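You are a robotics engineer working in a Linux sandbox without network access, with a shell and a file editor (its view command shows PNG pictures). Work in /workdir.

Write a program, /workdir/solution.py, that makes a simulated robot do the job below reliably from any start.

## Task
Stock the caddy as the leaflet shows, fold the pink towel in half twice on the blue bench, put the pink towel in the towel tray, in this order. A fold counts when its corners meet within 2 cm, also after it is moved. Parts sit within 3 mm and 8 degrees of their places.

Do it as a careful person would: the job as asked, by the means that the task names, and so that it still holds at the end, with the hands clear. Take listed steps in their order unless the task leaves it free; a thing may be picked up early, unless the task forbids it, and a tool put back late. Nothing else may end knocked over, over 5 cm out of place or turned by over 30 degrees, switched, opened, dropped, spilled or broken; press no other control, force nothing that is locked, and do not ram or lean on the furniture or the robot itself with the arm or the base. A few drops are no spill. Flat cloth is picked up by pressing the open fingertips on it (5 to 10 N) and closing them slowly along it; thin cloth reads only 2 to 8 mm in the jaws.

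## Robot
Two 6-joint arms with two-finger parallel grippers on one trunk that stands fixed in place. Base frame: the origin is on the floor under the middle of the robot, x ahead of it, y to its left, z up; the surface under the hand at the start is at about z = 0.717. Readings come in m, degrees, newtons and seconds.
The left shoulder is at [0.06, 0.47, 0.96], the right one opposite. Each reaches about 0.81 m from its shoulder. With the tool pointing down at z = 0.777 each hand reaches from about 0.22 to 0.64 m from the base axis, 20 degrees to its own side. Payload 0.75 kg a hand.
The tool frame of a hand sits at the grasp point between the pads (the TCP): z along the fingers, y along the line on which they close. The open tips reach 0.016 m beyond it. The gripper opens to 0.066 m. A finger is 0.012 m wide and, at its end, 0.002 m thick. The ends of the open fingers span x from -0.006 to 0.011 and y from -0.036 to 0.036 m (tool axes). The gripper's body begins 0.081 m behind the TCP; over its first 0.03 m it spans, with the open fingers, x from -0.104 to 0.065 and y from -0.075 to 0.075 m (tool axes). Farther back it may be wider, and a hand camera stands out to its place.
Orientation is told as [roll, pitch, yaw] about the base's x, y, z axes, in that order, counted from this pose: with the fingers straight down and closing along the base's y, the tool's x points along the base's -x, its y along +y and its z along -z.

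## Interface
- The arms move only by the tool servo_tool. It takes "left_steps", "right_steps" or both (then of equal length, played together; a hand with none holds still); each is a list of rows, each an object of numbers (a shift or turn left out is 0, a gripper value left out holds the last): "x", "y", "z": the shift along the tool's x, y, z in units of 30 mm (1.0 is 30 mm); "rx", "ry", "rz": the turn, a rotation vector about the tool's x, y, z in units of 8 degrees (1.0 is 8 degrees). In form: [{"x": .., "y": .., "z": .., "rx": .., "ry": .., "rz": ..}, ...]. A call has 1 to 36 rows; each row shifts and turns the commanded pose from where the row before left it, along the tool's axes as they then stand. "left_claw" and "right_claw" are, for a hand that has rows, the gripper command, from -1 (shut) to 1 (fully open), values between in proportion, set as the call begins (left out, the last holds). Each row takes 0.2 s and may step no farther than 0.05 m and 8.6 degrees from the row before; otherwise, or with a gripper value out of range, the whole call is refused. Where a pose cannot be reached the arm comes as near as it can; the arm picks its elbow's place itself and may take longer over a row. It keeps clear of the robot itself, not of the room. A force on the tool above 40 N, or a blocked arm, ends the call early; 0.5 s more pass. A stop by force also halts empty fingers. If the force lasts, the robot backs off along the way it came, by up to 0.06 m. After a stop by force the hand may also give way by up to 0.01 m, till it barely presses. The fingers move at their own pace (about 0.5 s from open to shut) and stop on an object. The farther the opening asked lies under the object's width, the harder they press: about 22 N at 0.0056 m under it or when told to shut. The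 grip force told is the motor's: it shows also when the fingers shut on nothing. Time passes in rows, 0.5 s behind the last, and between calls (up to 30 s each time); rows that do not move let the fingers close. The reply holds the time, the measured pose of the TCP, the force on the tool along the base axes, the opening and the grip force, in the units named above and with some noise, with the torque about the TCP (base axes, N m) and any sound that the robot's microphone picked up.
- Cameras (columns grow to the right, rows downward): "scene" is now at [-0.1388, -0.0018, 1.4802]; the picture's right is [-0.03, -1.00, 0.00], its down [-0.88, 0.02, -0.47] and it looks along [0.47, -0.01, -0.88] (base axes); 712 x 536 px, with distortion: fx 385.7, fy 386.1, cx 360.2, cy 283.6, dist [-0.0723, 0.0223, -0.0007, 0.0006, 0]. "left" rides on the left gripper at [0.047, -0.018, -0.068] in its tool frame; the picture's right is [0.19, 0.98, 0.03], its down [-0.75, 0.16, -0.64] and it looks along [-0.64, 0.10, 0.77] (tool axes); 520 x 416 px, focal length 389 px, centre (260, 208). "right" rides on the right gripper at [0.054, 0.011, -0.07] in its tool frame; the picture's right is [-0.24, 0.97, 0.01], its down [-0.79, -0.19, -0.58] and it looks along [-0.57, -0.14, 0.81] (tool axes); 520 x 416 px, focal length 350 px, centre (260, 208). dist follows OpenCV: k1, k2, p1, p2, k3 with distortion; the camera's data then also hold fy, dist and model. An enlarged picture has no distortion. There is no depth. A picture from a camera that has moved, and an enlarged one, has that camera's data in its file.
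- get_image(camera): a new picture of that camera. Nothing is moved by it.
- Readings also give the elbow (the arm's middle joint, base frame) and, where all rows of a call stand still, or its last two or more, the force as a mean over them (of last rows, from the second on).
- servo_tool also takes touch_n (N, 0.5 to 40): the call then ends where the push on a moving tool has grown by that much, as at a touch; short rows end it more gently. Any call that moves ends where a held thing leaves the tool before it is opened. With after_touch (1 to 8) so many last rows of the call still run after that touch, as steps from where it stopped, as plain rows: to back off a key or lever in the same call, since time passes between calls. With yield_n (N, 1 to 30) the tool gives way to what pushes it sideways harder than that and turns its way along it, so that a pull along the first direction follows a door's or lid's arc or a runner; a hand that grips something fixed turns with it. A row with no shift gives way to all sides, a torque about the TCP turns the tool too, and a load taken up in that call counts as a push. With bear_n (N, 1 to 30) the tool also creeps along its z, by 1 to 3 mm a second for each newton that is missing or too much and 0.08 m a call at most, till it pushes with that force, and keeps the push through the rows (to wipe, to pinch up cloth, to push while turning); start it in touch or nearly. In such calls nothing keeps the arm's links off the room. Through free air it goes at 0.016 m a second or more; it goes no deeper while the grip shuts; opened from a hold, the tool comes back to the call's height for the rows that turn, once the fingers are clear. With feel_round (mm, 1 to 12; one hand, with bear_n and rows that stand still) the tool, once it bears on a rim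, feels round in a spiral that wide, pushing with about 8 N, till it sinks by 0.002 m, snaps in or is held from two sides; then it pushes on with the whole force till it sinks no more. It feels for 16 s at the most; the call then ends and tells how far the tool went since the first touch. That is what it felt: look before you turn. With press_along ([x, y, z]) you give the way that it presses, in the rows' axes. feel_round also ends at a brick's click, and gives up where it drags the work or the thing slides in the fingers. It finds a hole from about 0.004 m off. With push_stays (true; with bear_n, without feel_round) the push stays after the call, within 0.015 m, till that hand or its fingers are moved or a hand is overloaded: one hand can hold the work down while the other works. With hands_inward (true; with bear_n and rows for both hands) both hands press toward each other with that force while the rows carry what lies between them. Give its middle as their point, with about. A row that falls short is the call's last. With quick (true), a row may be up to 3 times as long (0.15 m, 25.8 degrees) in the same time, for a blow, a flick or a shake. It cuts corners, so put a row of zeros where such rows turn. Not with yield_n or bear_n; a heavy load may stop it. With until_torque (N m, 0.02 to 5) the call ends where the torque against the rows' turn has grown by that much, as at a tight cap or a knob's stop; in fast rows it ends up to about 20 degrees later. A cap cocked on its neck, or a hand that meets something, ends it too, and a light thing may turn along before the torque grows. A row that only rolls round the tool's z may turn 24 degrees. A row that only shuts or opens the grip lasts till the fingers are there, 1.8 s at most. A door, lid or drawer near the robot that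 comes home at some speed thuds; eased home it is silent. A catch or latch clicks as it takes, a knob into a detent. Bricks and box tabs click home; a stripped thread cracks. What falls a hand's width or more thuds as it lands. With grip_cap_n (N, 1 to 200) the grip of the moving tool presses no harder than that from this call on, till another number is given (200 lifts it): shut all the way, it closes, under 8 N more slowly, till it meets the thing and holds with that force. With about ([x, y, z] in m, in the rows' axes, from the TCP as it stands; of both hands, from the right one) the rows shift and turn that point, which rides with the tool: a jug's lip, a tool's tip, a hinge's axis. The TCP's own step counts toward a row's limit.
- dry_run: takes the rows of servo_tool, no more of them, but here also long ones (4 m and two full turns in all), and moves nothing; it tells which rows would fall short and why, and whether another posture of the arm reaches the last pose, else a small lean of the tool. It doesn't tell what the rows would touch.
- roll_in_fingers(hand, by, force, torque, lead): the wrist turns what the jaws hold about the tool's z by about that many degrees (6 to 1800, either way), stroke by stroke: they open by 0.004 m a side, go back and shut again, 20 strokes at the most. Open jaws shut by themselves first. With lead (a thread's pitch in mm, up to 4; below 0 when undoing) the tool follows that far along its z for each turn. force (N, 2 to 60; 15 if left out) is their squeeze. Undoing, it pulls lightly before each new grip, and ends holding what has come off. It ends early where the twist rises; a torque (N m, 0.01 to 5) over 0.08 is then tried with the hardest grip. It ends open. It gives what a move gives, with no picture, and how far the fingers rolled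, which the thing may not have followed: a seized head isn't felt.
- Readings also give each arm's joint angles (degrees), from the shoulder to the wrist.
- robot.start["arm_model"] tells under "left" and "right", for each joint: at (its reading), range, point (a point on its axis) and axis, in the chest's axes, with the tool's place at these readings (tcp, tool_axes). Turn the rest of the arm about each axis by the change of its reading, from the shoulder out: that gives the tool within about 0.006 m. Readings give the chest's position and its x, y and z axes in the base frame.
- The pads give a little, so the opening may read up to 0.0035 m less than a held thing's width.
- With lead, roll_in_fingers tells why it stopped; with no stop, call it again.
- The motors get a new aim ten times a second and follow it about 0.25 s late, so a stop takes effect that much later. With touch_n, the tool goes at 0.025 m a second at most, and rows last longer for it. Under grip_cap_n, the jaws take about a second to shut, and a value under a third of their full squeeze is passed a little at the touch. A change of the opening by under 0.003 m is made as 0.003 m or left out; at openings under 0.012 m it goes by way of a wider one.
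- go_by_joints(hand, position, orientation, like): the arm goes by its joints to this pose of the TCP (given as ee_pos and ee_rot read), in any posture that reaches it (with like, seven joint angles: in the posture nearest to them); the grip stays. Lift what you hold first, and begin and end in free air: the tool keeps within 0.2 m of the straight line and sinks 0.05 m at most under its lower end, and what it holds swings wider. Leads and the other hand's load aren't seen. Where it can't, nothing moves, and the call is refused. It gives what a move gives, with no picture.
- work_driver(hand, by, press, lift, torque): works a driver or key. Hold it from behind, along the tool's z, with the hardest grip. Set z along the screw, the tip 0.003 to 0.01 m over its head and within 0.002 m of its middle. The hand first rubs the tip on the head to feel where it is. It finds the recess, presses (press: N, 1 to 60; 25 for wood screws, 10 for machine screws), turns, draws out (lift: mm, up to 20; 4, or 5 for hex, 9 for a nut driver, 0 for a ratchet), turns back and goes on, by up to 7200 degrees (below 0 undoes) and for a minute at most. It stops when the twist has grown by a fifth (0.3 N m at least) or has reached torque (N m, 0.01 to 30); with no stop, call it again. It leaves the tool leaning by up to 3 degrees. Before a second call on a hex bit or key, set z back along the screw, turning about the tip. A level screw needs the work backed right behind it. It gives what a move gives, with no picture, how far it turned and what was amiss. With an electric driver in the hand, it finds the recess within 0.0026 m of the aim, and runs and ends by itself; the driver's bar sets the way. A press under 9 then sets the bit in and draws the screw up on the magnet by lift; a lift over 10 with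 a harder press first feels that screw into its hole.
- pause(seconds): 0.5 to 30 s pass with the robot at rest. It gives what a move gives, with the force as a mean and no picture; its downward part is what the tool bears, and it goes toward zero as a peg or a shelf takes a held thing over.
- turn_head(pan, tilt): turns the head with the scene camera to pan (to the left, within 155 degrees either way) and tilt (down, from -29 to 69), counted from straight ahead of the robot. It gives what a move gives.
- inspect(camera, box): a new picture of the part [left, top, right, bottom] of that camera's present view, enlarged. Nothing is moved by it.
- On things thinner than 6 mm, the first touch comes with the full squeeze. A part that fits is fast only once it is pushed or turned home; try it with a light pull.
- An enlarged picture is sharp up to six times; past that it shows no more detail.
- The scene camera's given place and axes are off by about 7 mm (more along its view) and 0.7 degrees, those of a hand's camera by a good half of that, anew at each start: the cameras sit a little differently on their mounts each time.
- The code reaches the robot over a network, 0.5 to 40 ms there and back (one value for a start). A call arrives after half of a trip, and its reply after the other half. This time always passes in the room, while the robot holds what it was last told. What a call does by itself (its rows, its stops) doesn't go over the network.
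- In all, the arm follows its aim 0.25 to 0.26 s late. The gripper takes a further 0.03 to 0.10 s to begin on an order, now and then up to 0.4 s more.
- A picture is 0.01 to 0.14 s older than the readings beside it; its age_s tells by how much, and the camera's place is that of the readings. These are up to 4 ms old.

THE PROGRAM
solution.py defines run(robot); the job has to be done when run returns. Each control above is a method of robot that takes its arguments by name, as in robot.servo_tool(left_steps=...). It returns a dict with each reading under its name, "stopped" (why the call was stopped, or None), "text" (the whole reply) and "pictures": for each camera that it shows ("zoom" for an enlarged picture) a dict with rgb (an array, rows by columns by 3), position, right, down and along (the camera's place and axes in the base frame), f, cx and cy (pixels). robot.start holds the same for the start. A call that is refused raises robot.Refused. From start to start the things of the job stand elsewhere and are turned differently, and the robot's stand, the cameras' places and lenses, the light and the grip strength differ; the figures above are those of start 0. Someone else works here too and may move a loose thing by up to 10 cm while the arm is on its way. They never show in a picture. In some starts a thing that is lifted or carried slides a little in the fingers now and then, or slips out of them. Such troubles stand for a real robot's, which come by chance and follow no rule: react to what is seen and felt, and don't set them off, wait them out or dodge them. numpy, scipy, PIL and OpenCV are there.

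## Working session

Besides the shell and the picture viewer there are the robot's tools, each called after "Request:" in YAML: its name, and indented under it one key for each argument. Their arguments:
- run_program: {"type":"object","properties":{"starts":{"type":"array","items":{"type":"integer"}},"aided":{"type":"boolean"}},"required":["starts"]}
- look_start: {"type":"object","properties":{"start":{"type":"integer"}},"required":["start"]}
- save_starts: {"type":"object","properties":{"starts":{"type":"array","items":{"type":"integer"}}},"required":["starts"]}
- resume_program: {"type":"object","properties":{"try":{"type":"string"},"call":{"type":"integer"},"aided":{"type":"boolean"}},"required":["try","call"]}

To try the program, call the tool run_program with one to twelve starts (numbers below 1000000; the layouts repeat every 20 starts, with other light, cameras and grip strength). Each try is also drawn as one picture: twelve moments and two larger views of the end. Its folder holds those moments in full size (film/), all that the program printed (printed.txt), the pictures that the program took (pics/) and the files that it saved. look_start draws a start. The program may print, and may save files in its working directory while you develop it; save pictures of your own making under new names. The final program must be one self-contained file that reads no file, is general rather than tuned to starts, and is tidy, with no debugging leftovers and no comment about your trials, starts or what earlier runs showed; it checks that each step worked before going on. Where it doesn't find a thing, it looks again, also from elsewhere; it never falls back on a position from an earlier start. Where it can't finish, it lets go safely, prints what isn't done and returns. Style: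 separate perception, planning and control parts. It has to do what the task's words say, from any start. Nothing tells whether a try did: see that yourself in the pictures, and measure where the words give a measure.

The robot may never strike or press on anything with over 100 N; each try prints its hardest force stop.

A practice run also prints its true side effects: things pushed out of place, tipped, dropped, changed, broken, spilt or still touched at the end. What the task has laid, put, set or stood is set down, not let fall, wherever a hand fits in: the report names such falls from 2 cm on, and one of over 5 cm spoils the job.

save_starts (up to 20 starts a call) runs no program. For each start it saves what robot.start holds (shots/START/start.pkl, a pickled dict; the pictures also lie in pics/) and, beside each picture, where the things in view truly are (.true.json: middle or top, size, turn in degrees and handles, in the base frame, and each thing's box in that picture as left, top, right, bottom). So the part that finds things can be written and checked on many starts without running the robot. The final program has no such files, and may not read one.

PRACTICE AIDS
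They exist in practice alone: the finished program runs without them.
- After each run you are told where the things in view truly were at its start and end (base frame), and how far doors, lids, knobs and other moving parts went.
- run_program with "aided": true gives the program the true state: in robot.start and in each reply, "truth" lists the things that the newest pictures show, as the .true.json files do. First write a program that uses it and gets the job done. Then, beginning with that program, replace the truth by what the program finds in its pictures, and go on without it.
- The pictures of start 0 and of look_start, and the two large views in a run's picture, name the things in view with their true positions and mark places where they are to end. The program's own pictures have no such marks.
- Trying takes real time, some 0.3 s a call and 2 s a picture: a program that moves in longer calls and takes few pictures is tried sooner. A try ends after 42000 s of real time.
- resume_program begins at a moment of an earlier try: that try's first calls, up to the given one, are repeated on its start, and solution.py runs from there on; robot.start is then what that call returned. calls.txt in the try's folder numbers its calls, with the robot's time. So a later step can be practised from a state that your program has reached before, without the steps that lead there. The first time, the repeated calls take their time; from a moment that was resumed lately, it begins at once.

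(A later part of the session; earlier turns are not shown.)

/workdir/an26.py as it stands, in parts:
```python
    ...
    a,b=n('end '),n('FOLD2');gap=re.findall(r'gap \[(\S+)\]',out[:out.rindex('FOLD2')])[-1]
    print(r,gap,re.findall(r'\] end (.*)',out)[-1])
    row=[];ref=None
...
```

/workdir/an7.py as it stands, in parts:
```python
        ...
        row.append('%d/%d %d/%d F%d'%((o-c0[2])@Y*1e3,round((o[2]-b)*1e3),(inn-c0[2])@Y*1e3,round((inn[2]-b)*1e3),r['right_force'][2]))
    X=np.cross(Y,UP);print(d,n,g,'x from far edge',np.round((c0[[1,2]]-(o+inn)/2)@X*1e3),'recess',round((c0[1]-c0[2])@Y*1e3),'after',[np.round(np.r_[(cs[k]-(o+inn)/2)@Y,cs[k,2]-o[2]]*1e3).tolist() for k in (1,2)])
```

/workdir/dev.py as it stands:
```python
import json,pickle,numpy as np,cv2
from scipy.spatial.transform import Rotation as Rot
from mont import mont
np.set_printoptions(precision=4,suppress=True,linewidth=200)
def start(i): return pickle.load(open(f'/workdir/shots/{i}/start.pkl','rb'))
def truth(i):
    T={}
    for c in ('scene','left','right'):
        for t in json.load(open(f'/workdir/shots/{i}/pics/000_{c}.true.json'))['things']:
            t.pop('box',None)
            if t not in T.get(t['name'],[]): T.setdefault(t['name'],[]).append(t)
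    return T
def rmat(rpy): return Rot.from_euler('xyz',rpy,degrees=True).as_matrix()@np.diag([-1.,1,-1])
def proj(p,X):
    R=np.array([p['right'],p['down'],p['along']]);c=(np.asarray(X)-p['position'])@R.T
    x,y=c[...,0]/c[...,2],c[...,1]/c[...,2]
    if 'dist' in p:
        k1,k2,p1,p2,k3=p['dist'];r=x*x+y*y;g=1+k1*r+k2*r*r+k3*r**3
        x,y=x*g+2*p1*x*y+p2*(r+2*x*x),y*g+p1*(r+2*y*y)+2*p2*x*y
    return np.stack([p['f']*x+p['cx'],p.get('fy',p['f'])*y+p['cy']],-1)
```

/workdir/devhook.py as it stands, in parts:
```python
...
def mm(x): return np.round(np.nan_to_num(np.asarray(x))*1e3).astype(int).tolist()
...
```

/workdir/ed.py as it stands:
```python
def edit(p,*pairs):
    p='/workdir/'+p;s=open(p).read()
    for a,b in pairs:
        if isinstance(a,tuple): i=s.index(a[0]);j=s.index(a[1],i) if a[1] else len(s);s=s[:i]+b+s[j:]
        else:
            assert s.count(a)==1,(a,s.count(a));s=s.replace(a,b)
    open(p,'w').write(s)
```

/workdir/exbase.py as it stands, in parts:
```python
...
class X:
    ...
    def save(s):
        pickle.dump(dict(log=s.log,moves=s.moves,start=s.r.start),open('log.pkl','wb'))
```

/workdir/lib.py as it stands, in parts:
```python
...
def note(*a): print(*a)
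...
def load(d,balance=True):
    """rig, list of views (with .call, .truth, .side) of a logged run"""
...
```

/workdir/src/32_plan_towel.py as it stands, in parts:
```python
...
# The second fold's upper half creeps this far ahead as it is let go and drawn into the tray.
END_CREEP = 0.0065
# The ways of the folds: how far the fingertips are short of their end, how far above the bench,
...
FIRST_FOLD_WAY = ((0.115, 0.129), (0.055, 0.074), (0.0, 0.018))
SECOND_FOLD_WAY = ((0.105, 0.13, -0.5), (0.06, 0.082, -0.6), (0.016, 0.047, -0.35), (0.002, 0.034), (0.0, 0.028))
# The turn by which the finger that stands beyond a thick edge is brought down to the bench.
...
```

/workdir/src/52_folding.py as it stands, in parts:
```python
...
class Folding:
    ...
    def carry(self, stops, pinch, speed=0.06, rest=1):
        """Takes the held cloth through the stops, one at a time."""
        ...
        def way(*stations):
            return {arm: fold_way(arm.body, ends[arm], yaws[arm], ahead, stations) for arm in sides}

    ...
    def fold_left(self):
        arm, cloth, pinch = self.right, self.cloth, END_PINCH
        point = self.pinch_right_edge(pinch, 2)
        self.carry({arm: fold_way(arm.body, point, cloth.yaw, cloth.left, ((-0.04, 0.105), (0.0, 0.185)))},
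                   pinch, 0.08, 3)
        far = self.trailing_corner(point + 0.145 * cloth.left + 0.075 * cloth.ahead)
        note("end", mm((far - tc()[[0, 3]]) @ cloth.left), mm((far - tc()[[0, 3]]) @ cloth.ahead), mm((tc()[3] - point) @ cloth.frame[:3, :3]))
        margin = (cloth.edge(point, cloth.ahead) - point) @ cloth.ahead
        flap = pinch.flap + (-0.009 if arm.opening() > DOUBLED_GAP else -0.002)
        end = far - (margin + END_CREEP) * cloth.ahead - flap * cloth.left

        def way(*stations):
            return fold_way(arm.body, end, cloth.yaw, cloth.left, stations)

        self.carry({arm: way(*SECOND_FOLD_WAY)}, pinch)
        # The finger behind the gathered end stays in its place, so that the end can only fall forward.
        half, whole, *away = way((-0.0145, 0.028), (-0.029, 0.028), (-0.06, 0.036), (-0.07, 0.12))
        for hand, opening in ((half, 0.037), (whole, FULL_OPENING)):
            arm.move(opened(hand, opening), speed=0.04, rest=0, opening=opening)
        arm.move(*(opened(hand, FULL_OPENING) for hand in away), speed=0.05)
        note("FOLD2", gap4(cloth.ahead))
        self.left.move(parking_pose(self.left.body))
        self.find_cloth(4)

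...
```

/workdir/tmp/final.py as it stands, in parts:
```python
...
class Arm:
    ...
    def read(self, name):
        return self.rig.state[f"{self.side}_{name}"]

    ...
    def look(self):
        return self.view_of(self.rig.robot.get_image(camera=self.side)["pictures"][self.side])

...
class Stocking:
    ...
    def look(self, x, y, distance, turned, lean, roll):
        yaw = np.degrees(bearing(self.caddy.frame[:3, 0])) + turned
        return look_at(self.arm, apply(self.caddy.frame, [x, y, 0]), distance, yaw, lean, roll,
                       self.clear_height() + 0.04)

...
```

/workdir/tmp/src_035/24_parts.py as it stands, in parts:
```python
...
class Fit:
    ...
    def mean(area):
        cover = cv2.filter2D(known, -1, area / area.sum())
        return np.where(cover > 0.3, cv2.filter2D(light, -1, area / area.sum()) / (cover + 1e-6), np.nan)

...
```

```bash
cd /workdir && cat runs/055_start71/out.txt | cut -c1-200; cat tw.sh; ls an*.py | tr '\n' ' '; sed -n 1,188p src/40_control.py
```

```text
[16 23s] calib 8 0.2137 [-0.0 0.0 -0.6 3.7 -1.4 -0.7] [-3.3 -1.9 -5.5 5.5 -4.6 -1.0] 0.9877 [614.2 318.3 746.7]
[18 29s] caddy 271 271 270 [0.0 0.1 -0.0]
[26 39s] seat blue 7 176 [0.5 0.2 0.1]
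[26 39s] seat green 8 188 [0.0 0.5 -0.0]
[26 39s] seat red 2 192 [0.9 -0.8 0.3]
[26 39s] seat yellow 64 265 [-2.1 1.0 -1.3]
[26 39s] seat orange 18 397 [-2.3 -1.6 -1.3]
[26 39s] seat orange 25 388 [-3.1 -1.0 -0.7]
[26 39s] seat purple 66 455 [-2.7 0.3 -0.6]
[26 39s] seat purple 31 318 [-3.0 1.0 -2.1]
[26 39s] seat white 24 164 [-0.1 -0.6 0.1]
[26 39s]   cand standing mouthwash beaker [(399, 593, 0), (72, 533, 0), (62, 634, 0)]
[26 39s]   cand standing brushing timer [(230, 267, 0), (63, 275, 0), (62, 276, 0), (64, 324, 0)]
[26 39s]   cand standing microbrush tube [(285, 305, 0), (68, 408, 0), (65, 409, 0), (62, 418, 0), (62, 419, 0)]
[26 39s]   cand standing varnish bottle [(278, 341, 0), (277, 342, 0), (321, 443, 0), (118, 577, 0), (116, 577, 0)]
[26 39s]   cand standing polish tub [(282, 340, 0), (122, 348, 0), (119, 342, 0), (119, 345, 0), (119, 347, 0)]
[26 39s]   cand standing mixing pot [(361, 446, 0), (348, 474, 0), (112, 511, 0), (111, 511, 0)]
[26 39s]   cand standing floss dispenser [(309, 320, 0), (309, 320, 0), (309, 320, 0), (309, 320, 0), (79, 182, 0)]
[26 39s] BOARD 0 9 []
[26 39s] calib 8 0.477 [0.0 0.2 -0.5 3.7 -1.5 -0.6] [-3.2 -1.8 -5.5 5.5 -5.5 -1.1] 0.9879 [613.9 318.3 744.8]
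[26 39s] seat blue 6 137 [0.7 0.1 0.3]
[26 39s] seat green 5 136 [0.6 0.7 0.0]
[26 39s] seat red 6 128 [-1.7 0.5 -0.5]
[26 39s] seat yellow 47 191 [-2.1 1.1 -1.3]
[26 39s] seat orange 7 324 [-0.3 -0.8 -0.5]
[26 39s] seat orange 9 323 [-0.1 0.7 0.3]
[26 39s] seat purple 53 371 [-4.0 0.1 -2.1]
[26 39s] seat purple 36 280 [-4.9 0.9 -0.6]
[26 39s] seat white 19 124 [0.2 -0.1 0.3]
[26 39s]   cand standing mouthwash beaker [(349, 526, 0), (68, 396, 0)]
[26 39s]   cand standing brushing timer [(226, 266, 0), (56, 262, 0), (40, 219, 0), (38, 222, 0)]
[26 39s]   cand standing microbrush tube [(286, 305, 0), (47, 295, 0), (45, 296, 0), (43, 292, 0), (35, 325, 0)]
[26 39s]   cand standing varnish bottle [(282, 343, 0), (281, 342, 0), (326, 443, 0), (109, 465, 0), (98, 470, 0)]
[26 39s]   cand standing polish tub [(229, 277, 0), (96, 265, 0), (96, 267, 0)]
[26 39s]   cand standing mixing pot [(373, 446, 0), (354, 477, 0), (119, 566, 0), (83, 406, 0), (107, 569, 0)]
[26 39s]   cand standing floss dispenser [(313, 320, 0), (313, 320, 0), (313, 320, 0), (313, 320, 0), (77, 290, 0)]
[26 39s] BOARD 0 9 []
[34 65s] survey 4 [474, 7, 716] [317, 310] -11.48 0.9277
[61 111s] sightings 14 6
[61 111s] corners 0.6017 [-1.6 0.4 -0.2 -2.3 -1.3 1.3 3.7 -0.7 1.0 -0.7 3.3 2.0] 0.96
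[65 119s] survey 2 [450, -340, 732] [239, 237] -10.3 0.9922
[67 124s] corner [1, -2, -3] [3, -2, -1]
[68 124s] corner [0, -2, -3] [-1, 1, -3]
[72 130s] press [(3.5, [-3, 3, -3]), (4.7, [-1, -3, -4])]
[73 131s] press [(5.4, [-1, 2, -4]), (6.9, [-1, -2, -4])]
[78 138s] closed [(7.3, [-2, 2, -4]), (4.9, [-1, 0, -4])]
[79 140s] gap [0.0043, 0.0038]
[83 145s] far 0 -0.002757 [6, -1, -1]
[83 145s] far -1 -0.0008783 [-6, 1, -1]
[88 157s] FOLD1 [[0, 14, 13], [-3, 14, 13]]
[93 167s] survey 2 [400, 44, 719] [163, 324] -12.12 0.8764
[95 171s] edge 0 [-70, 2, -2]
[99 176s] press [(6.0, [-3, -2, -3])]
[100 178s] press [(9.7, [-2, -2, -4])]
[104 188s] closed [(8.5, [6, 11, -4])]
[105 189s] gap [0.007]
[109 198s] end [-4, 9] [5, 5] [69, 136, 1]
[117 211s] FOLD2 ('x', [1, -5, 0], 'y', [13, 23, 11], 'xy', 24, '3d', 26)
[122 220s] survey 2 [396, -15, 725] [165, 164] -7.125 0.9144
[126 228s] survey 2 [450, -341, 732] [238, 238] -10.37 0.9862
[128 232s] edge -1 [-66, -145, -19]
[132 238s] press [(6.5, [0, -2, -3])]
[133 239s] press [(8.5, [0, -2, -4])]
[137 245s] closed [(13.5, [6, 22, -1])]
[138 246s] gap [0.0089]
[145 262s] LAID ('x', [-1, -8, 0], 'y', [9, 23, 11], 'xy', 24, '3d', 26)
[149 269s] survey 2 [437, -338, 729] [155, 161] 3.406 0.9318
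[149 269s] in tray [-13, 0, -3] -13
[149 269s] wall 529.4 cpu 23.4
for d in runs/$1_start*; do echo == $d; grep -e FOLD -e LAID -e ' gap' -e EXC -e FAIL -e thud -e 'in tray' $2 $d/out.txt | cut -d' ' -f3- | tr -d "'," | cut -c1-260 | tr '\n' ';'; echo; done
an1.py an10.py an13.py an14.py an15.py an16.py an17.py an18.py an19.py an2.py an20.py an21.py an22.py an23.py an24.py an25.py an26.py an27.py an28.py an29.py an3.py an30.py an31.py an32.py an33.py an34.py an35.py an36.py an37.py an4.py an5.py an6.py an7.py an8.py an9.py # ======================================================================
# Control
# ======================================================================

# Friction: a joint trails its command by its play, which grows with each metre that the arm
# is stretched out; so does the shoulder's droop.
PLAY = np.radians([0.25, 0.2, 0.4, 0.15, 0.15, 0.15])
PLAY_PER_METRE = np.radians([0.0, 1.0, 0.0, 0.0, 0.0, 0.0])
DROOP_PER_METRE = np.radians([0.0, -1.2, 0.0, 0.0, 0.0, 0.0])
# The share of a joint's miss that is added to its later commands.
LEARNING = np.array([0.6, 0.7, 0.7, 0.4, 0.4, 0.4])
# Newton metres that a joint gives for each radian by which its command leads it.
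STIFFNESS = np.array([43.0, 265.0, 227.0, 10.0, 37.0, 10.0])
MOST_ROWS = 36


class Arm:
    """One arm. Poses given to it and by it are true ones, as far as it is calibrated."""

    def __init__(self, rig, side):
        self.rig, self.side = rig, side
        start = rig.robot.start
        chest = pose(start["chest position"],
                     Rotation.from_matrix(np.array(start["chest axes"]).T).as_matrix())
        self.body = Body(Chain(start["arm_model"][side], chest),
                         inverse(self.reading()) @ told_camera(start["pictures"][side]))
        self.command = self.reading()
        self.bias = np.zeros(6)
        self.balance = np.ones(3)

    def read(self, name):
        return self.rig.state[f"{self.side}_{name}"]

    def reading(self):
        rotation = Rotation.from_euler("xyz", self.read("ee_rot"), degrees=True).as_matrix()
        return pose(self.read("ee_pos"), rotation @ FINGERS_DOWN)

    def joints(self):
        chain = self.body.chain
        return chain.solve(self.reading(), np.radians(self.read("joint angles"))[chain.used])

    def where(self):
        return self.body.tool(self.joints())

    def opening(self):
        return self.read("finger_gap")

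    def view_of(self, picture):
        return View(picture, self.body, self.joints(), self.opening(), self.balance)

    def look(self):
        return self.view_of(self.rig.robot.get_image(camera=self.side)["pictures"][self.side])

    def friction(self, T):
        """Each joint's play with the hand at this pose, and the middle of that play."""
        stretch = flat_distance(T[:3, 3], self.body.chain.shoulder)
        return PLAY + PLAY_PER_METRE * stretch, self.bias + DROOP_PER_METRE * stretch

    def give(self, joints):
        """How far the joints' commands lead them for each newton with which the tips push down."""
        tool, J = self.body.chain.forward(joints + self.body.errors[:6], jacobian=True)
        return J.T @ np.r_[-UP, np.cross(tool[:3, :3] @ TIP, -UP)] / STIFFNESS

    def commands_for(self, path, push=0.0):
        """Commanded poses that take the hand along a path, leading each joint by its play and
        by what it takes to push down with so many newtons."""
        q = self.joints()
        lead = self.body.chain.solve(self.command, q) - q - self.friction(self.command)[1]
        commands = []
        for T in path:
            before, q = q, self.body.joints_for(T, q)
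            play, middle = self.friction(T)
            lead = np.clip(np.clip(lead, -play, play) + 5 * (q - before), -play, play)
            commands.append(self.body.chain.forward(q + middle + lead + push * self.give(q)))
        return commands

    def harder(self, newtons):
        """The command with which the tips push down by so many newtons more."""
        q = self.joints()
        return self.body.chain.forward(self.body.chain.solve(self.command, q) + newtons * self.give(q))

    def learn(self, target):
        q = self.joints()
        miss = np.clip(self.body.joints_for(target, q) - q, -0.012, 0.012)
        self.bias = self.bias + LEARNING * miss

    def move(self, *stops, **options):
        """Goes through the stops in straight lines; False if the move was cut short."""
        return self.rig.move({self: stops}, **options)

    def grip(self, opening, rest=2, **options):
        return self.rig.grip([self], opening, rest, **options)

    def miss(self, target, point):
        """How far a point of the tool is beside its target, and how far above it."""
        error = apply(self.where(), point) - apply(target, point)
        return float(np.hypot(*error[:2])), float(error[2])

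    def press(self, target, point):
        """Goes gently down to a target that may be blocked; how far above it the hand stays."""
        self.move(target, speed=0.03, free=False)
        short = self.miss(target, point)[1]
        self.learn(shifted(target, UP * short))
        return short

    def lower(self, target, heights):
        """Comes down over a target in stages, each of which corrects the one before."""
        return all(self.move(shifted(target, UP * height), speed=0.03 + 1.5 * (height - heights[-1]))
                   for height in heights)


def rows_for(A, B, speed):
    swing = 4 * np.linalg.norm(rotvec(A[:3, :3].T @ between(A, B, 0.25)[:3, :3]))
    return max(np.linalg.norm(B[:3, 3] - A[:3, 3]) / (0.2 * speed), swing / np.radians(6.5), 1)


def trace_paths(ways, speed):
    """For each list of stops the poses, one for each row, along straight lines through them."""
    legs = [list(zip(stops, stops[1:])) for stops in ways]
    counts = np.ceil(np.max([[rows_for(A, B, speed) for A, B in way] for way in legs], 0)).astype(int)
    return [[between(A, B, (k + 1) / rows) for (A, B), rows in zip(way, counts) for k in range(rows)]
            for way in legs]


def row_between(A, B):
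    step = inverse(A) @ B
    values = np.r_[step[:3, 3] / 0.03, np.degrees(rotvec(step[:3, :3])) / 8]
    return dict(zip(("x", "y", "z", "rx", "ry", "rz"), map(float, values)))


def rows_needed(A, B):
    step = inverse(A) @ B
    return int(max(np.linalg.norm(step[:3, 3]) / 0.048,
                   np.linalg.norm(rotvec(step[:3, :3])) / np.radians(8.3))) + 1


class Rig:
    """The robot with both arms and its newest readings."""

    def __init__(self, robot):
        self.robot, self.state = robot, robot.start
        self.left, self.right = Arm(self, "left"), Arm(self, "right")

    def move(self, stops, speed=0.17, rest=1, opening=None, pushes=None, free=True, **options):
        """Takes each arm through its stops, all in the same time; False if that was cut short."""
        arms = list(stops)
        paths = trace_paths([[arm.where(), *stops[arm]] for arm in arms], speed)
        whole = self.play({arm: arm.commands_for(path + path[-1:] * rest, pushes[arm] if pushes else 0.0)
                           for arm, path in zip(arms, paths)}, opening, **options)
        if whole and free and not pushes:
            for arm in arms:
                arm.learn(stops[arm][-1])
        return whole

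    def grip(self, arms, opening, rest=2, **options):
        return self.play({arm: [arm.command] * rest for arm in arms}, opening, **options)

    def play(self, commands, opening, **options):
        """Plays equally long lists of commanded poses; False if that was cut short."""
        arms = list(commands)
        steps, last = [], [arm.command for arm in arms]
        for poses in zip(*commands.values()):
            count = max(rows_needed(A, B) for A, B in zip(last, poses))
            steps += [[between(A, B, (k + 1) / count) for A, B in zip(last, poses)]
                      for k in range(count)]
            last = poses
        return all(self._call(arms, steps[first:first + MOST_ROWS], opening, options)
                   for first in range(0, len(steps), MOST_ROWS))

    def _call(self, arms, steps, opening, options):
        call = dict(options)
        for arm, poses in zip(arms, zip(*steps)):
            call[f"{arm.side}_steps"] = [row_between(A, B)
                                         for A, B in zip((arm.command, *poses), poses)]
            if opening is not None:
                call[f"{arm.side}_claw"] = float(2 * np.clip(opening / FULL_OPENING, 0, 1) - 1)
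        try:
            self.state = self.robot.servo_tool(**call)
        except self.robot.Refused as refusal:
            raise Failure(f"a move was refused: {refusal}") from refusal
        whole = not self.state["stopped"] and "out of reach" not in self.state["text"]
        for arm, last in zip(arms, steps[-1]):
            arm.command = last
            if not whole:
                arm.command, arm.bias = arm.reading(), np.zeros(6)
        return whole
```

```bash
cd /workdir && cat an37.py; cat > an38.py <<'E'
# time series in fold 2: corners / centroid / hand in the cloth frame, relative to corner 3 at the moment of the left look
import sys,re,glob,pickle,numpy as np,os
def series(d):
    c=f'tmp/ser_{d[5:]}.pkl'
    if os.path.exists(c): return pickle.load(open(c,'rb'))
    o=open(d+'/out.txt').read();L=pickle.load(open(d+'/log.pkl','rb'))
    S=[]
    for n,k,r in L['calls']:
        t=[x for x in (r.get('truth') or []) if x['name']=='pink towel']
        S.append(dict(n=n,c=np.array(t[0]['own_corners']) if t else None,m=np.array(t[0]['middle']) if t else None,p=np.array(r.get('right_ee_pos',[0,0,0])),rot=r.get('right_ee_rot'),g=r.get('right_finger_gap'),f=r.get('right_force'),keys=list(k)))
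    pickle.dump((o,S),open(c,'wb'));return o,S
if __name__=='__main__':
  for d in sys.argv[1:]:
    o,S=series('runs/'+d)
    a=int(re.findall(r'\[(\d+) \d+s\] edge',o)[0]);b=int(re.findall(r'\[(\d+) \d+s\] FOLD2',o)[0])
    c=[s['c'] for s in S[:a] if s['c'] is not None][-1];Y=c[3]-c[2];Y[2]=0;Y/=np.linalg.norm(Y);R=np.array([np.cross(Y,[0,0,1]),Y,[0,0,1]]).T
    O=S[b-1]['c'][3];f=lambda x:'%4d%5d%4d'%tuple(np.round((x-O)@R*1e3))
    print(d)
    for i in range(a+9,b):
        s=S[i]
        if s['c'] is not None: print(i,'|'.join(f(x) for x in s['c']),'| m',f(s['m']),'| h',f(s['p']),s['g'])
E
python3 an38.py 055_start71 055_start73 055_start60 055_start61
```

```text
# shear during the drag, stage by stage
import sys,re;from lib import *
A=[]
for d in sorted(sum([glob.glob(f'runs/{r}_start*') for r in sys.argv[1:]],[])):
    o=open(d+'/out.txt').read()
    if 'LAID' not in o or 'FAIL the towel' in o: continue
    L=pickle.load(open(d+'/log.pkl','rb'));rig=Rig(FakeRobot(L['start']));K=L['keep'];rig.right.body.errors=K['right']
    n=lambda key:int(re.findall(r'\[(\d+) \d+s\] '+key,o)[-1]);row=[]
    for k in [n('press'),*range(n('closed')-3,n('LAID')+1)]:
        rep=L['calls'][k-1][2];rig.state=rep;T=rig.right.where();M=turn(UP*yaw_of(T))
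        c=np.array([t for t in rep['truth'] if t['name']=='pink towel'][0]['own_corners']);row.append(np.r_[((c[:3]-c[3])@M*1e3).T[:2].ravel(),(c[3]-at_height(apply(T,TIP),K['bench']))@M*1e3,np.degrees(np.arcsin((T[:3,2]@M)[1]))])
    if len(row)==13: A.append(row);r=np.array(row);print(d[5:],'roll',r[[6,8,10],9].round(),'ot y',r[:,5].round().astype(int),'ot x',r[[0,5,7,8,9,12],2].round().astype(int))
A=np.array(A);print('stage: x ib it ot, y ib it ot, ob from tip, roll');print(A.mean(0).round(1))Traceback (most recent call last):
  File "/workdir/an38.py", line 14, in <module>
    o,S=series('runs/'+d)
        ~~~~~~^^^^^^^^^^^
  File "/workdir/an38.py", line 10, in series
    S.append(dict(n=n,c=np.array(t[0]['own_corners']) if t else None,m=np.array(t[0]['middle']) if t else None,p=np.array(r.get('right_ee_pos',[0,0,0])),rot=r.get('right_ee_rot'),g=r.get('right_finger_gap'),f=r.get('right_force'),keys=list(k)))
                                                                                ~~~~^^^^^^^^^^
KeyError: 'middle'
```

```bash
cd /workdir && python3 - <<'E'
import pickle
L=pickle.load(open('runs/055_start71/log.pkl','rb'))
r=L['calls'][113][2]
print([x for x in r['truth'] if x['name']=='pink towel'], list(r['pictures']))
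E
cat lib.py | head -30; df -h . | tail -1; ls -la runs/055_start71/ | head; ls runs/055_start71/pics | wc -l
```

```text
[{'name': 'pink towel', 'centre': [0.388, -0.017, 0.729], 'corners': [[0.306, -0.068, 0.725], [0.454, -0.098, 0.733], [0.469, 0.049, 0.721], [0.321, 0.059, 0.721]], 'top_z': 0.785, 'own_corners': [[0.469, 0.049, 0.721], [0.453, 0.017, 0.785], [0.447, -0.023, 0.76], [0.465, 0.037, 0.714]], 'lies_open': 0.27}] []
import glob
def note(*a): print(*a)
def true(n): return []
KEEP={};_SPY=[]
for _f in sorted(glob.glob('/workdir/src/*.py')): exec(compile(open(_f).read(),_f,'exec'))
from dev import start,truth,rmat,mont,pickle,json
class FakeRobot:
    def __init__(s,st): s.start=st
def bgr(v): return np.clip(v.rgb,0,255).astype(np.uint8)[:,:,::-1].copy()
def load(d,balance=True):
    """rig, list of views (with .call, .truth, .side) of a logged run"""
    L=pickle.load(open(d+'/log.pkl','rb'));rig=Rig(FakeRobot(L['start']));K=L['keep'];V=[]
    for a in(rig.left,rig.right):
        if a.side in K: a.body.errors=K[a.side]
        if balance and a.side+'_balance' in K: a.balance=K[a.side+'_balance']
    for i,(name,k,r) in enumerate(L['calls']):
        if 'left_ee_pos' in r: rig.state=r
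        if name in('get_image','inspect') and k['camera']!='scene':
            v=getattr(rig,k['camera']).view_of(list(r['pictures'].values())[0]);v.call=i+1;v.truth=r.get('truth');v.side=k['camera'];V.append(v)
    return rig,V,(Caddy(*K['caddy']) if 'caddy' in K else None),L
def truth_map(caddy,tr):
    """transform from true base frame to the arm's calibrated frame, by the caddy"""
    t=[t for t in tr if t['name']=='hygiene caddy'][0]
    yaw=bearing(caddy.frame[:3,0]);ty=yaw+wrap(np.radians(t['turn'] if 'turn' in t else t['yaw'])-yaw,np.pi/2)
    F=pose([t['centre'][0],t['centre'][1],t['centre'][2]+t['size'][2]/2],turn(UP*ty))
    return caddy.frame@inverse(F)
def replay(L,side='left'):
    """(call number, call, reply, commanded joints, read joints) for each servo call"""
    rig=Rig(FakeRobot(L['start']));arm=getattr(rig,side);C=arm.reading();out=[]
    for i,(name,k,r) in enumerate(L['calls']):
/dev/vda        252G  8.7G   73G  11% /
total 34128
drwxr-xr-x   4 agent agent     4096 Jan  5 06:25 .
drwxr-xr-x 178 agent agent     4096 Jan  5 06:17 ..
-rw-r--r--   1 agent agent     3215 Jan  1  1970 calls.txt
drwxr-xr-x   2 agent agent     4096 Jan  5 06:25 film
-rw-r--r--   1 agent agent  1188872 Jan  1  1970 film.png
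-rw-r--r--   1 agent agent 33601646 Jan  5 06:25 log.pkl
-rw-r--r--   1 agent agent     3996 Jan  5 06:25 out.txt
drwxr-xr-x   2 agent agent     4096 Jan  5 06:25 pics
-rw-r--r--   1 agent agent        0 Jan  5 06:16 printed.txt
100
```

```bash
cd /workdir && sed -i "s/m=np.array(t\[0\]\['middle'\]) if t else None/m=np.array(t[0]['centre']) if t else None,b=np.array(t[0]['corners']) if t else None,top=t[0]['top_z'] if t else None/" an38.py && sed -i "s/'| m',f(s\['m'\]),/'| m',f(s['m']),'| b',f(s['b'][0]),f(s['b'][1]),/" an38.py && python3 an38.py 055_start71 055_start73 055_start60 055_start61
```

```text
055_start71
104   -2  139  14| -11 -137  53| -22 -156  36|  -3  127   0 | m  -71  -15   9 | b -133 -163  28  -22 -156  36 | h  -67 -120  35 0.007
105   -1  125  13|  -6  -98 141| -16 -130 119|  -2  112   0 | m  -71  -18  39 | b -129 -144 115  -16 -130 119 | h  -66  -98 119 0.007
106    1   11   9|  -6 -129 220| -15 -169 199|   0   -2   0 | m  -69  -98  85 | b -122 -188 200  -15 -169 199 | h  -66 -136 198 0.0067
107    1   11   9|  -5 -130 220| -15 -169 200|   0   -2   0 | m  -69  -98  84 | b -122 -188 199  -15 -169 200 | h  -66 -137 198 0.0067
108    1   11   9|  -5 -130 220| -15 -169 200|   0   -2   0 | m  -69  -98  84 | b -122 -188 199  -15 -169 200 | h -451 -120-714 None
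109    1   11  11|  -7 -155 170| -27 -194 142|   0   -2   0 | m  -68 -107  49 | b -141 -159 146    8 -156  33 | h  -66 -145 146 0.0067
110    1   11  11| -10 -117 124| -24 -149  88|   0   -2   0 | m  -67  -90  29 | b -139 -147  13   10 -155  20 | h  -65 -100  97 0.0067
111    1   11  10|  -5  -58  87| -14  -95  55|   0   -2   0 | m  -68  -75  18 | b -138 -141  21   12 -146  12 | h  -66  -57  62 0.0067
112    2   13   8|  -5  -27  76|  -6  -67  51|   0    0   0 | m  -66  -68  16 | b -137 -132  11   14 -136  19 | h  -65  -43  50 0.0067
113    2   13   7|  -8  -22  71|  -7  -62  46|   0    0   0 | m  -66  -67  15 | b -137 -132  11   13 -135  19 | h  -67  -41  45 0.0067
114    2   13   7|  -8   14  41|  -6  -36  56|   0    0   0 | m  -66  -65  13 | b -138 -132   9   14 -136  18 | h  -66  -26  46 0.0367
115    2   13   4|  -4   24  10|   0   11  18|   0    0   0 | m  -66  -62  11 | b -138 -133   9   14 -136  18 | h  -66  -13  51 0.0659
116    2   13   4|  -4   24  10|   0   11  18|   0    0   0 | m  -66  -62  11 | b -138 -133   9   14 -136  18 | h  -66   23 150 0.0659
055_start73
105  -13  133   4| -23 -146  38| -36 -165  19| -12  122   0 | m  -80  -19   7 | b  -36 -165  19  -13  133   4 | h  -75 -122  35 0.0064
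106  -11  125   4| -18 -118 124| -29 -140 107| -10  115   0 | m  -78  -17  36 | b -139 -133 115  -29 -140 107 | h  -74 -100 120 0.0064
107    0    9   4| -19 -158 205| -34 -183 189|   0   -2   0 | m  -75  -97  81 | b  -34 -183 189    0    9   4 | h  -75 -139 198 0.0064
108    0    9   4| -19 -159 204| -35 -183 189|   0   -2   0 | m  -75  -97  81 | b  -35 -183 189    0    9   4 | h  -75 -139 198 0.0064
109    0    9   4| -19 -159 204| -35 -183 189|   0   -2   0 | m  -75  -97  81 | b  -35 -183 189    0    9   4 | h -484   72-726 None
110    0    9   4| -24 -184 153| -48 -201 136|   0   -1   0 | m  -72 -104  47 | b  -24 -184 153    0    9   4 | h  -69 -144 148 0.0064
111    0    9   4| -34 -149 103| -55 -160  80|   0   -1   0 | m  -72  -89  27 | b   -3 -162  14    0    9   4 | h  -70 -102  97 0.0064
112    0   10   4| -19  -88  72| -35 -106  50|   0   -1   0 | m  -70  -72  16 | b    0 -149   0    0   10   4 | h  -69  -57  63 0.0062
113    0   10   4| -10  -21  63| -18  -78  31|   0   -1   0 | m  -70  -67  13 | b    3 -144   1    0   10   4 | h  -66  -43  50 0.0062
114    0   10   4| -11  -18  58| -14  -74  24|   0    0   0 | m  -69  -66  12 | b    4 -142   1    0   10   4 | h  -66  -41  44 0.0062
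115    0   10   5|  -8    9  12| -14  -68  32|   0    0   0 | m  -69  -63  10 | b    4 -143   1    0   10   5 | h  -69  -24  43 0.0373
116    0   10   5|  -2    8  11|  -1    2  17|   0    0   0 | m  -69  -61   9 | b    4 -143   1    0   10   5 | h  -69  -11  44 0.066
117    0   10   5|  -2    8  11|  -1    2  17|   0    0   0 | m  -69  -61   9 | b    4 -143   1    0   10   5 | h  -69   26 141 0.066
055_start60
105  -15  136   5| -20 -137  52| -30 -160  29|  -9  123   0 | m  -80  -18   8 | b  -30 -160  29  -15  136   5 | h  -72 -123  38 0.0065
106  -15  124   5| -16  -99 141| -22 -135 115|  -9  111   0 | m  -78  -20  39 | b  -22 -135 115  -15  124   5 | h  -74 -104 124 0.0065
107   -7   12   4| -17 -131 222| -26 -174 197|  -1   -3   0 | m  -75  -98  85 | b  -26 -174 197   -7   12   4 | h  -75 -141 204 0.0065
108   -7   12   4| -17 -131 222| -26 -174 197|  -1   -3   0 | m  -75  -98  85 | b  -26 -174 197   -7   12   4 | h  -75 -141 204 0.0065
109   -7   12   4| -17 -131 222| -26 -174 197|  -1   -3   0 | m  -75  -98  85 | b  -26 -174 197   -7   12   4 | h -462  -59-720 None
110   -7   12   4| -23 -155 170| -50 -198 137|  -1   -3   0 | m  -76 -107  48 | b    1 -156  36   -7   12   4 | h  -78 -146 150 0.0065
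111   -7   12   4| -24 -118 123| -51 -158  84|  -1   -3   0 | m  -74  -94  28 | b    4 -161  17   -7   12   4 | h  -76 -104 100 0.0063
112   -7   12   4| -22  -53  87| -36 -103  52|  -1   -3   0 | m  -75  -76  18 | b    6 -146  14   -7   12   4 | h  -76  -58  66 0.0065
113   -7   12   4| -25  -34  78| -27  -79  43|  -1   -2   0 | m  -74  -69  15 | b    7 -136  19   -7   12   4 | h  -76  -47  52 0.0065
114   -6   15   4| -24  -30  75| -24  -76  39|   0    0   0 | m  -73  -67  14 | b    8 -133  19   -6   15   4 | h  -74  -45  49 0.0065
115   -7   15   4| -22   15  37| -13    4  43|  -1    0   0 | m  -73  -63  12 | b -141 -136  23    8 -136  18 | h  -74  -30  50 0.0374
116   -6   15   3| -18   24   8| -12   12  16|   0    0   0 | m  -72  -61  10 | b -141 -136  23    8 -135  18 | h  -75  -17  53 0.0661
117   -6   15   3| -18   24   8| -12   12  16|   0    0   0 | m  -72  -61  10 | b -141 -136  23    8 -135  18 | h  -76   17 148 0.0661
055_start61
103  -15  127  14| -28 -120 132| -29 -132 117| -14  119   0 | m  -83  -15  37 | b -141 -136 116  -29 -132 117 | h  -81  -98 121 0.0118
104    2    8  11| -30 -162 213| -33 -175 201|   0    0   0 | m  -78  -97  82 | b  -33 -175 201    2    8  11 | h  -82 -140 199 0.0118
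105    2    8  11| -31 -163 213| -33 -176 201|   0    0   0 | m  -78  -97  82 | b  -33 -176 201    2    8  11 | h  -82 -140 199 0.0118
106    2    8  11| -31 -163 213| -33 -176 201|   0    0   0 | m  -78  -97  82 | b  -33 -176 201    2    8  11 | h -462   34-717 None
107    1    8  13| -41 -187 157| -48 -198 143|   0    0   0 | m  -75 -106  48 | b  -24 -181 122    1    8  13 | h  -72 -143 147 0.0118
108    1    8  13| -38 -137 117| -54 -155  90|   0    0   0 | m  -72  -87  27 | b   -1 -156  18    1    8  13 | h  -72  -97  99 0.0118
109    1    8  12| -23  -76  83| -34 -100  61|   0    0   0 | m  -73  -74  17 | b    3 -147   9    1    8  12 | h  -70  -52  64 0.0118
110    2    9  11| -19  -41  74| -21  -72  56|   0    0   0 | m  -72  -69  14 | b    2 -144  13    2    9  11 | h  -70  -40  50 0.0118
111    2    9  11| -19  -37  68| -21  -70  50|   0    0   0 | m  -72  -68  13 | b    2 -143  13    2    9  11 | h  -69  -36  45 0.0118
112    2    8  10|  -8   10  28| -23  -33  59|   0    0   0 | m  -73  -66  11 | b    3 -144  12    2    8  10 | h  -73  -24  42 0.0367
113    3    8   8|  -5   12  13|  -4   -3  20|   0    0   0 | m  -72  -64   9 | b    3 -145  11    3    8   8 | h  -68   -8  50 0.0658
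114    3    8   8|  -5   12  13|  -4   -3  20|   0    0   0 | m  -72  -64   9 | b    3 -145  11    3    8   8 | h  -70   30 144 0.0658
```

```bash
cd /workdir && cat > an39.py <<'E'
from an38 import *
A=[];N=[]
for d in sorted(sum([glob.glob(f'runs/{r}_start*') for r in sys.argv[1:]],[])):
    o,S=series(d)
    if 'FOLD2' not in o: continue
    a=int(re.findall(r'\[(\d+) \d+s\] edge',o)[0]);b=int(re.findall(r'\[(\d+) \d+s\] FOLD2',o)[0])
    c=[s['c'] for s in S[:a] if s['c'] is not None][-1];Y=c[3]-c[2];Y[2]=0;Y/=np.linalg.norm(Y);R=np.array([np.cross(Y,[0,0,1]),Y,[0,0,1]]).T
    O=S[b-1]['c'][3];f=lambda x:(x-O)@R*1e3
    def sp(s):
        B=f(s['b']);return np.r_[B[np.argmin(B[:,0]+B[:,1])][:2],B[np.argmax(B[:,0]-B[:,1])]]
    hi=S[b-9];pre=S[b-4];end=S[b-1]
    row=np.r_[(f(hi['c'])[[1,2]]-f(S[b-10]['p']))[:,1:].ravel(),pre['g']*1e4,f(pre['p']),sp(pre),sp(end),f(end['c'])[:3,:2].ravel()]
    A.append(row);N.append(d[5:8]+'_'+d[14:])
A=np.array(A)
print('        hi it y z, ot y z | gap | hand xyz | pre near xy far xyz | end near xy far xyz | ib it ot')
for i in np.argsort(A[:,-3]): print(N[i],'%4d%4d%4d%4d |%4d |%4d%4d%4d |%5d%5d%4d%5d%3d |%5d%5d%4d%5d%3d |%4d%3d%4d%3d%4d%3d'%tuple(A[i].round()))
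np.save('tmp/A39.npy',A)
E
python3 an39.py 053 055
```

```text
        hi it y z, ot y z | gap | hand xyz | pre near xy far xyz | end near xy far xyz | ib it ot
053_42  -25  10 -43  -8 | 118 | -63 -38  43 | -142 -141   6 -147 10 | -142 -142   6 -148  9 |   0  7   2  5  -1 -8
053_56  -35   3 -45  -8 |  61 | -62 -34  41 | -146 -116  -6 -142  7 | -146 -116  -6 -142  7 |   4 13  10  6   2  5
053_47  -31   4 -49  -9 | 120 | -68 -29  43 | -144 -129   0 -146  6 | -145 -130   0 -146  5 |   3 10   7  6   0 -1
055_63   -3  12 -42  -7 |  65 | -67 -37  45 | -145 -127   0 -143 13 | -146 -128   0 -144 11 |   4 11   0  7   0  3
055_73  -20   6 -44  -9 |  62 | -66 -41  44 | -139 -129   4 -142  1 | -139 -130   4 -143  1 |   0 10  -2  8  -1  2
053_44    9  14 -38 -16 |  66 | -63 -36  44 | -145 -124  -2 -145  6 | -145 -124  -1 -145  4 |   3 13   5 12  -4  2
055_70   -7  14 -40  -5 |  66 | -71 -42  45 | -144 -128   2 -143 14 | -146 -131   2 -145 11 |   1  9  -3 12  -7  2
055_61  -23  14 -36   2 | 118 | -69 -36  45 | -147 -134   2 -143 13 | -147 -136   3 -145 11 |   3  8  -5 12  -4 -3
053_43   17  25 -20   2 |  66 | -59 -44  44 | -142 -130   6 -147 12 | -138 -130   9 -144  9 |  -1 15   8 14   2 -1
055_66  -15  16 -44  -1 | 125 | -77 -28  41 | -149 -131  -1 -142 14 | -149 -131  -1 -143 13 |  -3 13 -13 14 -15  6
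053_45   34  14 -34 -16 |  73 | -71 -42  47 | -144 -127   2 -139 17 | -144 -129   2 -141 15 |  -2 14  -3 14 -14  8
053_59   14  25 -40 -12 |  67 | -61 -34  41 | -144 -123   3 -139 13 | -144 -124   3 -141 13 |   2 17   5 15   0  5
055_75    6  16 -40  -3 |  70 | -67 -37  47 | -138 -135   7 -141 13 | -139 -137   6 -143 11 |   2 12  -2 15   2  3
053_40  -38 -10 -46 -28 |  65 | -65 -40  47 | -140 -124   6 -138 15 | -141 -124   6 -139 13 |   1 13  -5 16  -4  8
053_49  -25 -13 -35 -24 |  72 | -70 -59  41 | -141 -132   4 -142  1 | -141 -133   4 -142  0 |  -2 11  -4 16  -9  2
055_74   10  14 -38 -17 |  68 | -75 -40  48 | -147 -126   1 -136 18 | -149 -129   1 -139 16 |  -4 11  -7 16 -11  8
053_48    5  17 -41 -13 |  67 | -74 -40  43 | -144 -120   3 -135 18 | -145 -121   2 -137 16 |   0 12   1 17  -6 12
055_72    0  18 -35  -2 |  55 | -73 -46  41 | -135 -147  15 -141 14 | -135 -147  15 -141 14 |  -8 12 -17 17 -14  3
055_64  -15  10 -39  -8 |  62 | -73 -39  45 | -139 -137   7 -140 16 | -140 -138   8 -141 15 |   0  9 -15 21 -12  6
055_71    7  22 -33   2 |  67 | -67 -41  45 | -137 -132  13 -135 19 | -138 -133  14 -136 18 |   2 13  -4 24   0 11
055_77    0  20 -32   0 | 101 | -66 -36  45 | -141 -126   7 -135 19 | -142 -128   7 -135 18 |   3 10  -6 24  -1 11
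055_60    9  18 -33  -7 |  65 | -74 -45  49 | -140 -133   8 -133 19 | -141 -136   8 -135 18 |  -6 15 -18 24 -12 12
```

```bash
cd /workdir && cat > an40.py <<'E'
import re,glob,numpy as np
A=np.load('tmp/A39.npy');B=[];T=[];F=[];is55=[]
for d in sorted(glob.glob('runs/053_start*')+glob.glob('runs/055_start*')):
    o=open(d+'/out.txt').read();f=lambda k:eval(re.findall(k+r' (.*)',o)[-1])
    b,c=f('FOLD2'),f('LAID');B.append([b[1],b[3]]);T.append([c[1],c[3]]);is55.append('055' in d)
    F.append(eval(re.findall(r'\] end (.*)',o)[-1].replace('] [',',')))
B,T,F,is55=map(lambda x:np.array(x,float),(B,T,F,is55))
def spread(S):
    P=np.concatenate([S,np.zeros(S.shape[:2]+(1,))],2);return np.linalg.norm(P[:,:,:,None]-P[:,:,None],axis=1).max((1,2))
np.set_printoptions(precision=2,suppress=True,linewidth=200)
def reg(n,y,*X):
    M=np.c_[tuple(x-x.mean() for x in X)+(np.ones(len(y)),)];k=np.linalg.lstsq(M,y,rcond=None)[0];print(n,k,'res %.1f of %.1f'%((y-M@k).std(),y.std()));return k
s3=A[:,11];sf=s3-F[:,1]
print('spine',s3.mean(),s3.std(),'from far',sf.mean(),sf.std())
for nm,s in(('s3',s3),('sf',sf)):
  for j,n in((1,'it'),(2,'ot')): reg(nm+' y '+n,B[:,1,j],s,is55);reg(nm+' x '+n,B[:,0,j],s,is55)
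D=T-B;print('drag',D.mean(0),D.std(0))
for j in range(3): reg('drag y',D[:,1,j],B[:,1,2],B[:,0,2]);reg('drag x',D[:,0,j],B[:,1,2],B[:,0,2])
reg('x ot',B[:,0,2],A[:,5],s3);reg('x it',B[:,0,1],A[:,5],s3,is55);reg('s3',s3,A[:,5],A[:,6],A[:,7])
for dx in(-4,-2,0,2,4,6):
    out=[]
    for dy in(-8,-6,-4,-2,0):
        S=np.zeros_like(B);S[:,0,1:]=(dx*is55)[:,None];S[:,1,1:]=dy
        m=np.maximum(spread(B+S),spread(T+S*.8));out.append('%4.1f/%d'%(m.mean(),(m>20).sum()))
    print(dx,*out)
E
python3 an40.py
```

```text
spine -140.59175146099616 3.978467749549793 from far -149.77356964281435 4.433181952944212
s3 y it [ 1.02  1.41 14.27] res 3.4 of 5.5
s3 x it [-0.55 -9.46 -2.91] res 5.1 of 7.7
s3 y ot [ 1.17 -0.82  4.36] res 2.0 of 5.0
s3 x ot [-0.36 -2.04 -5.  ] res 5.3 of 5.7
sf y it [ 0.91  0.18 14.27] res 3.7 of 5.5
sf x it [-0.64 -8.16 -2.91] res 4.9 of 7.7
sf y ot [ 0.59 -0.33  4.36] res 4.3 of 5.0
sf x ot [-0.19 -2.15 -5.  ] res 5.4 of 5.7
drag [[ 0.82  2.77  6.27]
 [-6.64 -5.59 -7.95]] [[2.19 3.23 3.  ]
 [2.55 3.37 4.61]]
drag y [-0.17 -0.   -6.64] res 2.4 of 2.6
drag x [-0.1  -0.2   0.82] res 1.9 of 2.2
drag y [-0.08  0.09 -5.59] res 3.3 of 3.4
drag x [-0.19 -0.37  2.77] res 2.5 of 3.2
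drag y [-0.26  0.07 -7.95] res 4.4 of 4.6
drag x [-0.13 -0.29  6.27] res 2.6 of 3.0
x ot [ 1.04  0.11 -5.  ] res 3.0 of 5.7
x it [ 0.81 -0.25 -6.32 -2.91] res 4.0 of 7.7
s3 [  -0.31   -0.06    0.6  -140.59] res 3.2 of 4.0
-4 20.0/11 19.2/10 18.6/7 18.5/7 18.9/6
-2 19.5/10 18.7/7 18.1/7 18.1/6 18.5/6
0 19.1/7 18.3/6 17.7/7 17.7/6 18.1/5
2 18.9/8 18.0/4 17.4/6 17.5/6 17.9/5
4 18.7/8 17.8/5 17.2/6 17.2/5 17.7/5
6 18.7/7 17.7/6 17.1/4 17.1/5 17.6/5
```

```bash
cd /workdir && cp -r src tmp/src_055 && cat > /tmp/e.py <<'E'
from ed import edit
edit('src/32_plan_towel.py',('END_CREEP = 0.0065','END_CREEP = 0.003'),
 ('(0.016, 0.047, -0.35), (0.002, 0.034), (0.0, 0.028))','(0.02, 0.047, -0.35), (0.011, 0.034), (0.01, 0.028))'))
edit('src/52_folding.py',('''        self.carry({arm: way(*SECOND_FOLD_WAY)}, pinch)
''','''        self.carry({arm: way(*SECOND_FOLD_WAY)}, pinch)
        note("look", arm.look() is None, self.left.look() is None, mm(far), cloth.yaw)
        end = end - 0.002 * cloth.left
        self.carry({arm: way((0.0, 0.028))}, pinch)
        note("look", arm.look() is None, self.left.look() is None, mm(far), cloth.yaw)
'''))
E
PYTHONPATH=. python3 /tmp/e.py && ./build.sh ex12.py && cat src/26_towel.py | sed -n 1,110p
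```

```text
# ======================================================================
# Perception: the towel and the tray
# ======================================================================

def pinkness(view):
    """From zero to one: how much each pixel looks like the towel; glare makes it paler."""
    hsv = view.hsv
    least = np.where(view.glare[..., 0], 0.05, 0.12)
    return (hue_match(hsv, 325, 48) * np.clip((hsv[..., 1] - least) / 0.08, 0, 1)
            * (hsv[..., 2] > 0.25) * ~view.glare[..., 1]).astype(np.float32)


def tealness(view):
    hsv = view.hsv
    return hue_match(hsv, 180, 17) * np.clip((hsv[..., 1] - 0.4) / 0.1, 0, 1) * (hsv[..., 2] > 0.15)


def largest_patch(mask):
    labels, count = ndimage.label(mask)
    return labels == 1 + np.argmax(np.bincount(labels.ravel())[1:]) if count else mask


class Chart:
    """What several views show of one level, as seen from straight above."""
    CELL = 0.0015

    def __init__(self, views, height):
        self.views = views
        self.grid = plane_grid(pose([0.47, -0.05, height]), 0.36, 0.6, self.CELL)
        self.pixels = [view.project(self.grid) for view in views]
        self.weights = []
        for view, pixels in zip(views, self.pixels):
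            rays = view.camera[:3, 3] - self.grid
            self.weights.append(sample(view.clear, pixels) * rays[..., 2] ** 2 / (rays ** 2).sum(-1) ** 2)

    def outline(self, likeness, near=None):
        """The largest patch of one look, anywhere or in the neighbourhood of a point; or None."""
        alike = sum(weight * sample(likeness(view), pixels)
                    for view, pixels, weight in zip(self.views, self.pixels, self.weights))
        known = sum(self.weights) > 0
        if near is not None:
            known &= np.linalg.norm(self.grid - near, axis=-1) < 0.06
        mask = ndimage.binary_opening(known & (alike > 0.5 * sum(self.weights)))
        patch = ndimage.binary_fill_holes(largest_patch(mask))
        if patch.sum() < 150:
            return None
        return Outline(self.grid[patch],
                       self.grid[ndimage.binary_dilation(patch, iterations=3) & ~known & ~patch])


# The ways out of a rectangle to its corners: near left, near right, far right, far left.
DIAGONALS = np.array([[-1.0, 1, 0], [-1, -1, 0], [1, -1, 0], [1, 1, 0]])


class Outline:
    """A flat thing: the points that it covers, those beside it that no view showed, and the
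    least rectangle round it, whose x points more or less ahead."""

    def __init__(self, points, unseen):
        self.points, self.unseen = points, unseen
        angle = np.radians(cv2.minAreaRect(np.float32(points[:, :2]))[2])
        self.yaw = wrap(angle, np.pi / 2)
        rotation = turn(UP * self.yaw)
        local = points @ rotation
        self.middle = rotation @ (local.max(0) + local.min(0)) / 2
        self.frame = pose(self.middle, rotation)
        self.ahead, self.left = rotation.T[:2]
        self.size = np.ptp(local, axis=0)[:2]
        self.fullness = len(points) * Chart.CELL ** 2 / self.size.prod()
        self.outward = unit(DIAGONALS @ rotation.T)
        self.corners = points[np.argmax(points @ self.outward.T, 0)]

    def edge(self, start, way, band=0.012):
        """Where a line from this point, along this way, leaves the thing for good."""
        offsets = self.points - start
        reaches = np.sort(offsets[np.abs(offsets @ np.cross(UP, way)) < band] @ way)
        outermost = round(band / Chart.CELL)
        return start + way * (reaches[-outermost] if len(reaches) > 4 * outermost else np.nan)

    def shows(self, point):
        """Whether the outline is seen at this point, rather than cut off by a view's end."""
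        return np.isfinite(point).all() and np.sum(np.linalg.norm(self.unseen - point, axis=1) < 0.008) < 12

    def distance_to(self, points):
        """How far points are beside the rectangle; negative inside it."""
        beyond = np.abs(apply(inverse(self.frame), points)[..., :2]) - self.size / 2
        return np.linalg.norm(np.maximum(beyond, 0), axis=-1) + np.minimum(beyond.max(-1), 0)


def bench_colour(view):
    """The bench's blue beside the towel, by which one camera's colours are matched to the other's."""
    towel = largest_patch(pinkness(view) > 0.5)
    distance = ndimage.distance_transform_edt(~towel)
    bench = ((abs(distance - 25) < 15) & (hue_match(view.hsv, 215, 22) > 0.4)
             & (view.hsv[..., 1] > 0.2) & (view.hsv[..., 1] < 0.58) & (view.hsv[..., 2] > 0.3))
    return np.median(view.rgb[bench], 0) if bench.sum() > 300 else None


def corner_pixel(view, expected, outward):
    """Where a view shows this corner of the flat towel, or None."""
    pink = pinkness(view)
    contours = cv2.findContours(np.uint8(pink > 0.5), cv2.RETR_EXTERNAL, cv2.CHAIN_APPROX_NONE)[0]
    pixels = np.vstack([np.zeros((0, 2))] + [c[:, 0] for c in contours if cv2.contourArea(c) > 1200])
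    offsets = view.on_level(pixels, expected[2]) - expected
    near = np.linalg.norm(offsets, axis=1) < 0.12
    if not near.any():
        return None
    pixel = pixels[near][np.argmax(offsets[near] @ outward)]
    around = view.project(view.on_level(pixel, expected[2]) + 0.012 * circle(48)[None])
    brightness = sample(view.hsv[..., 2], around)
```

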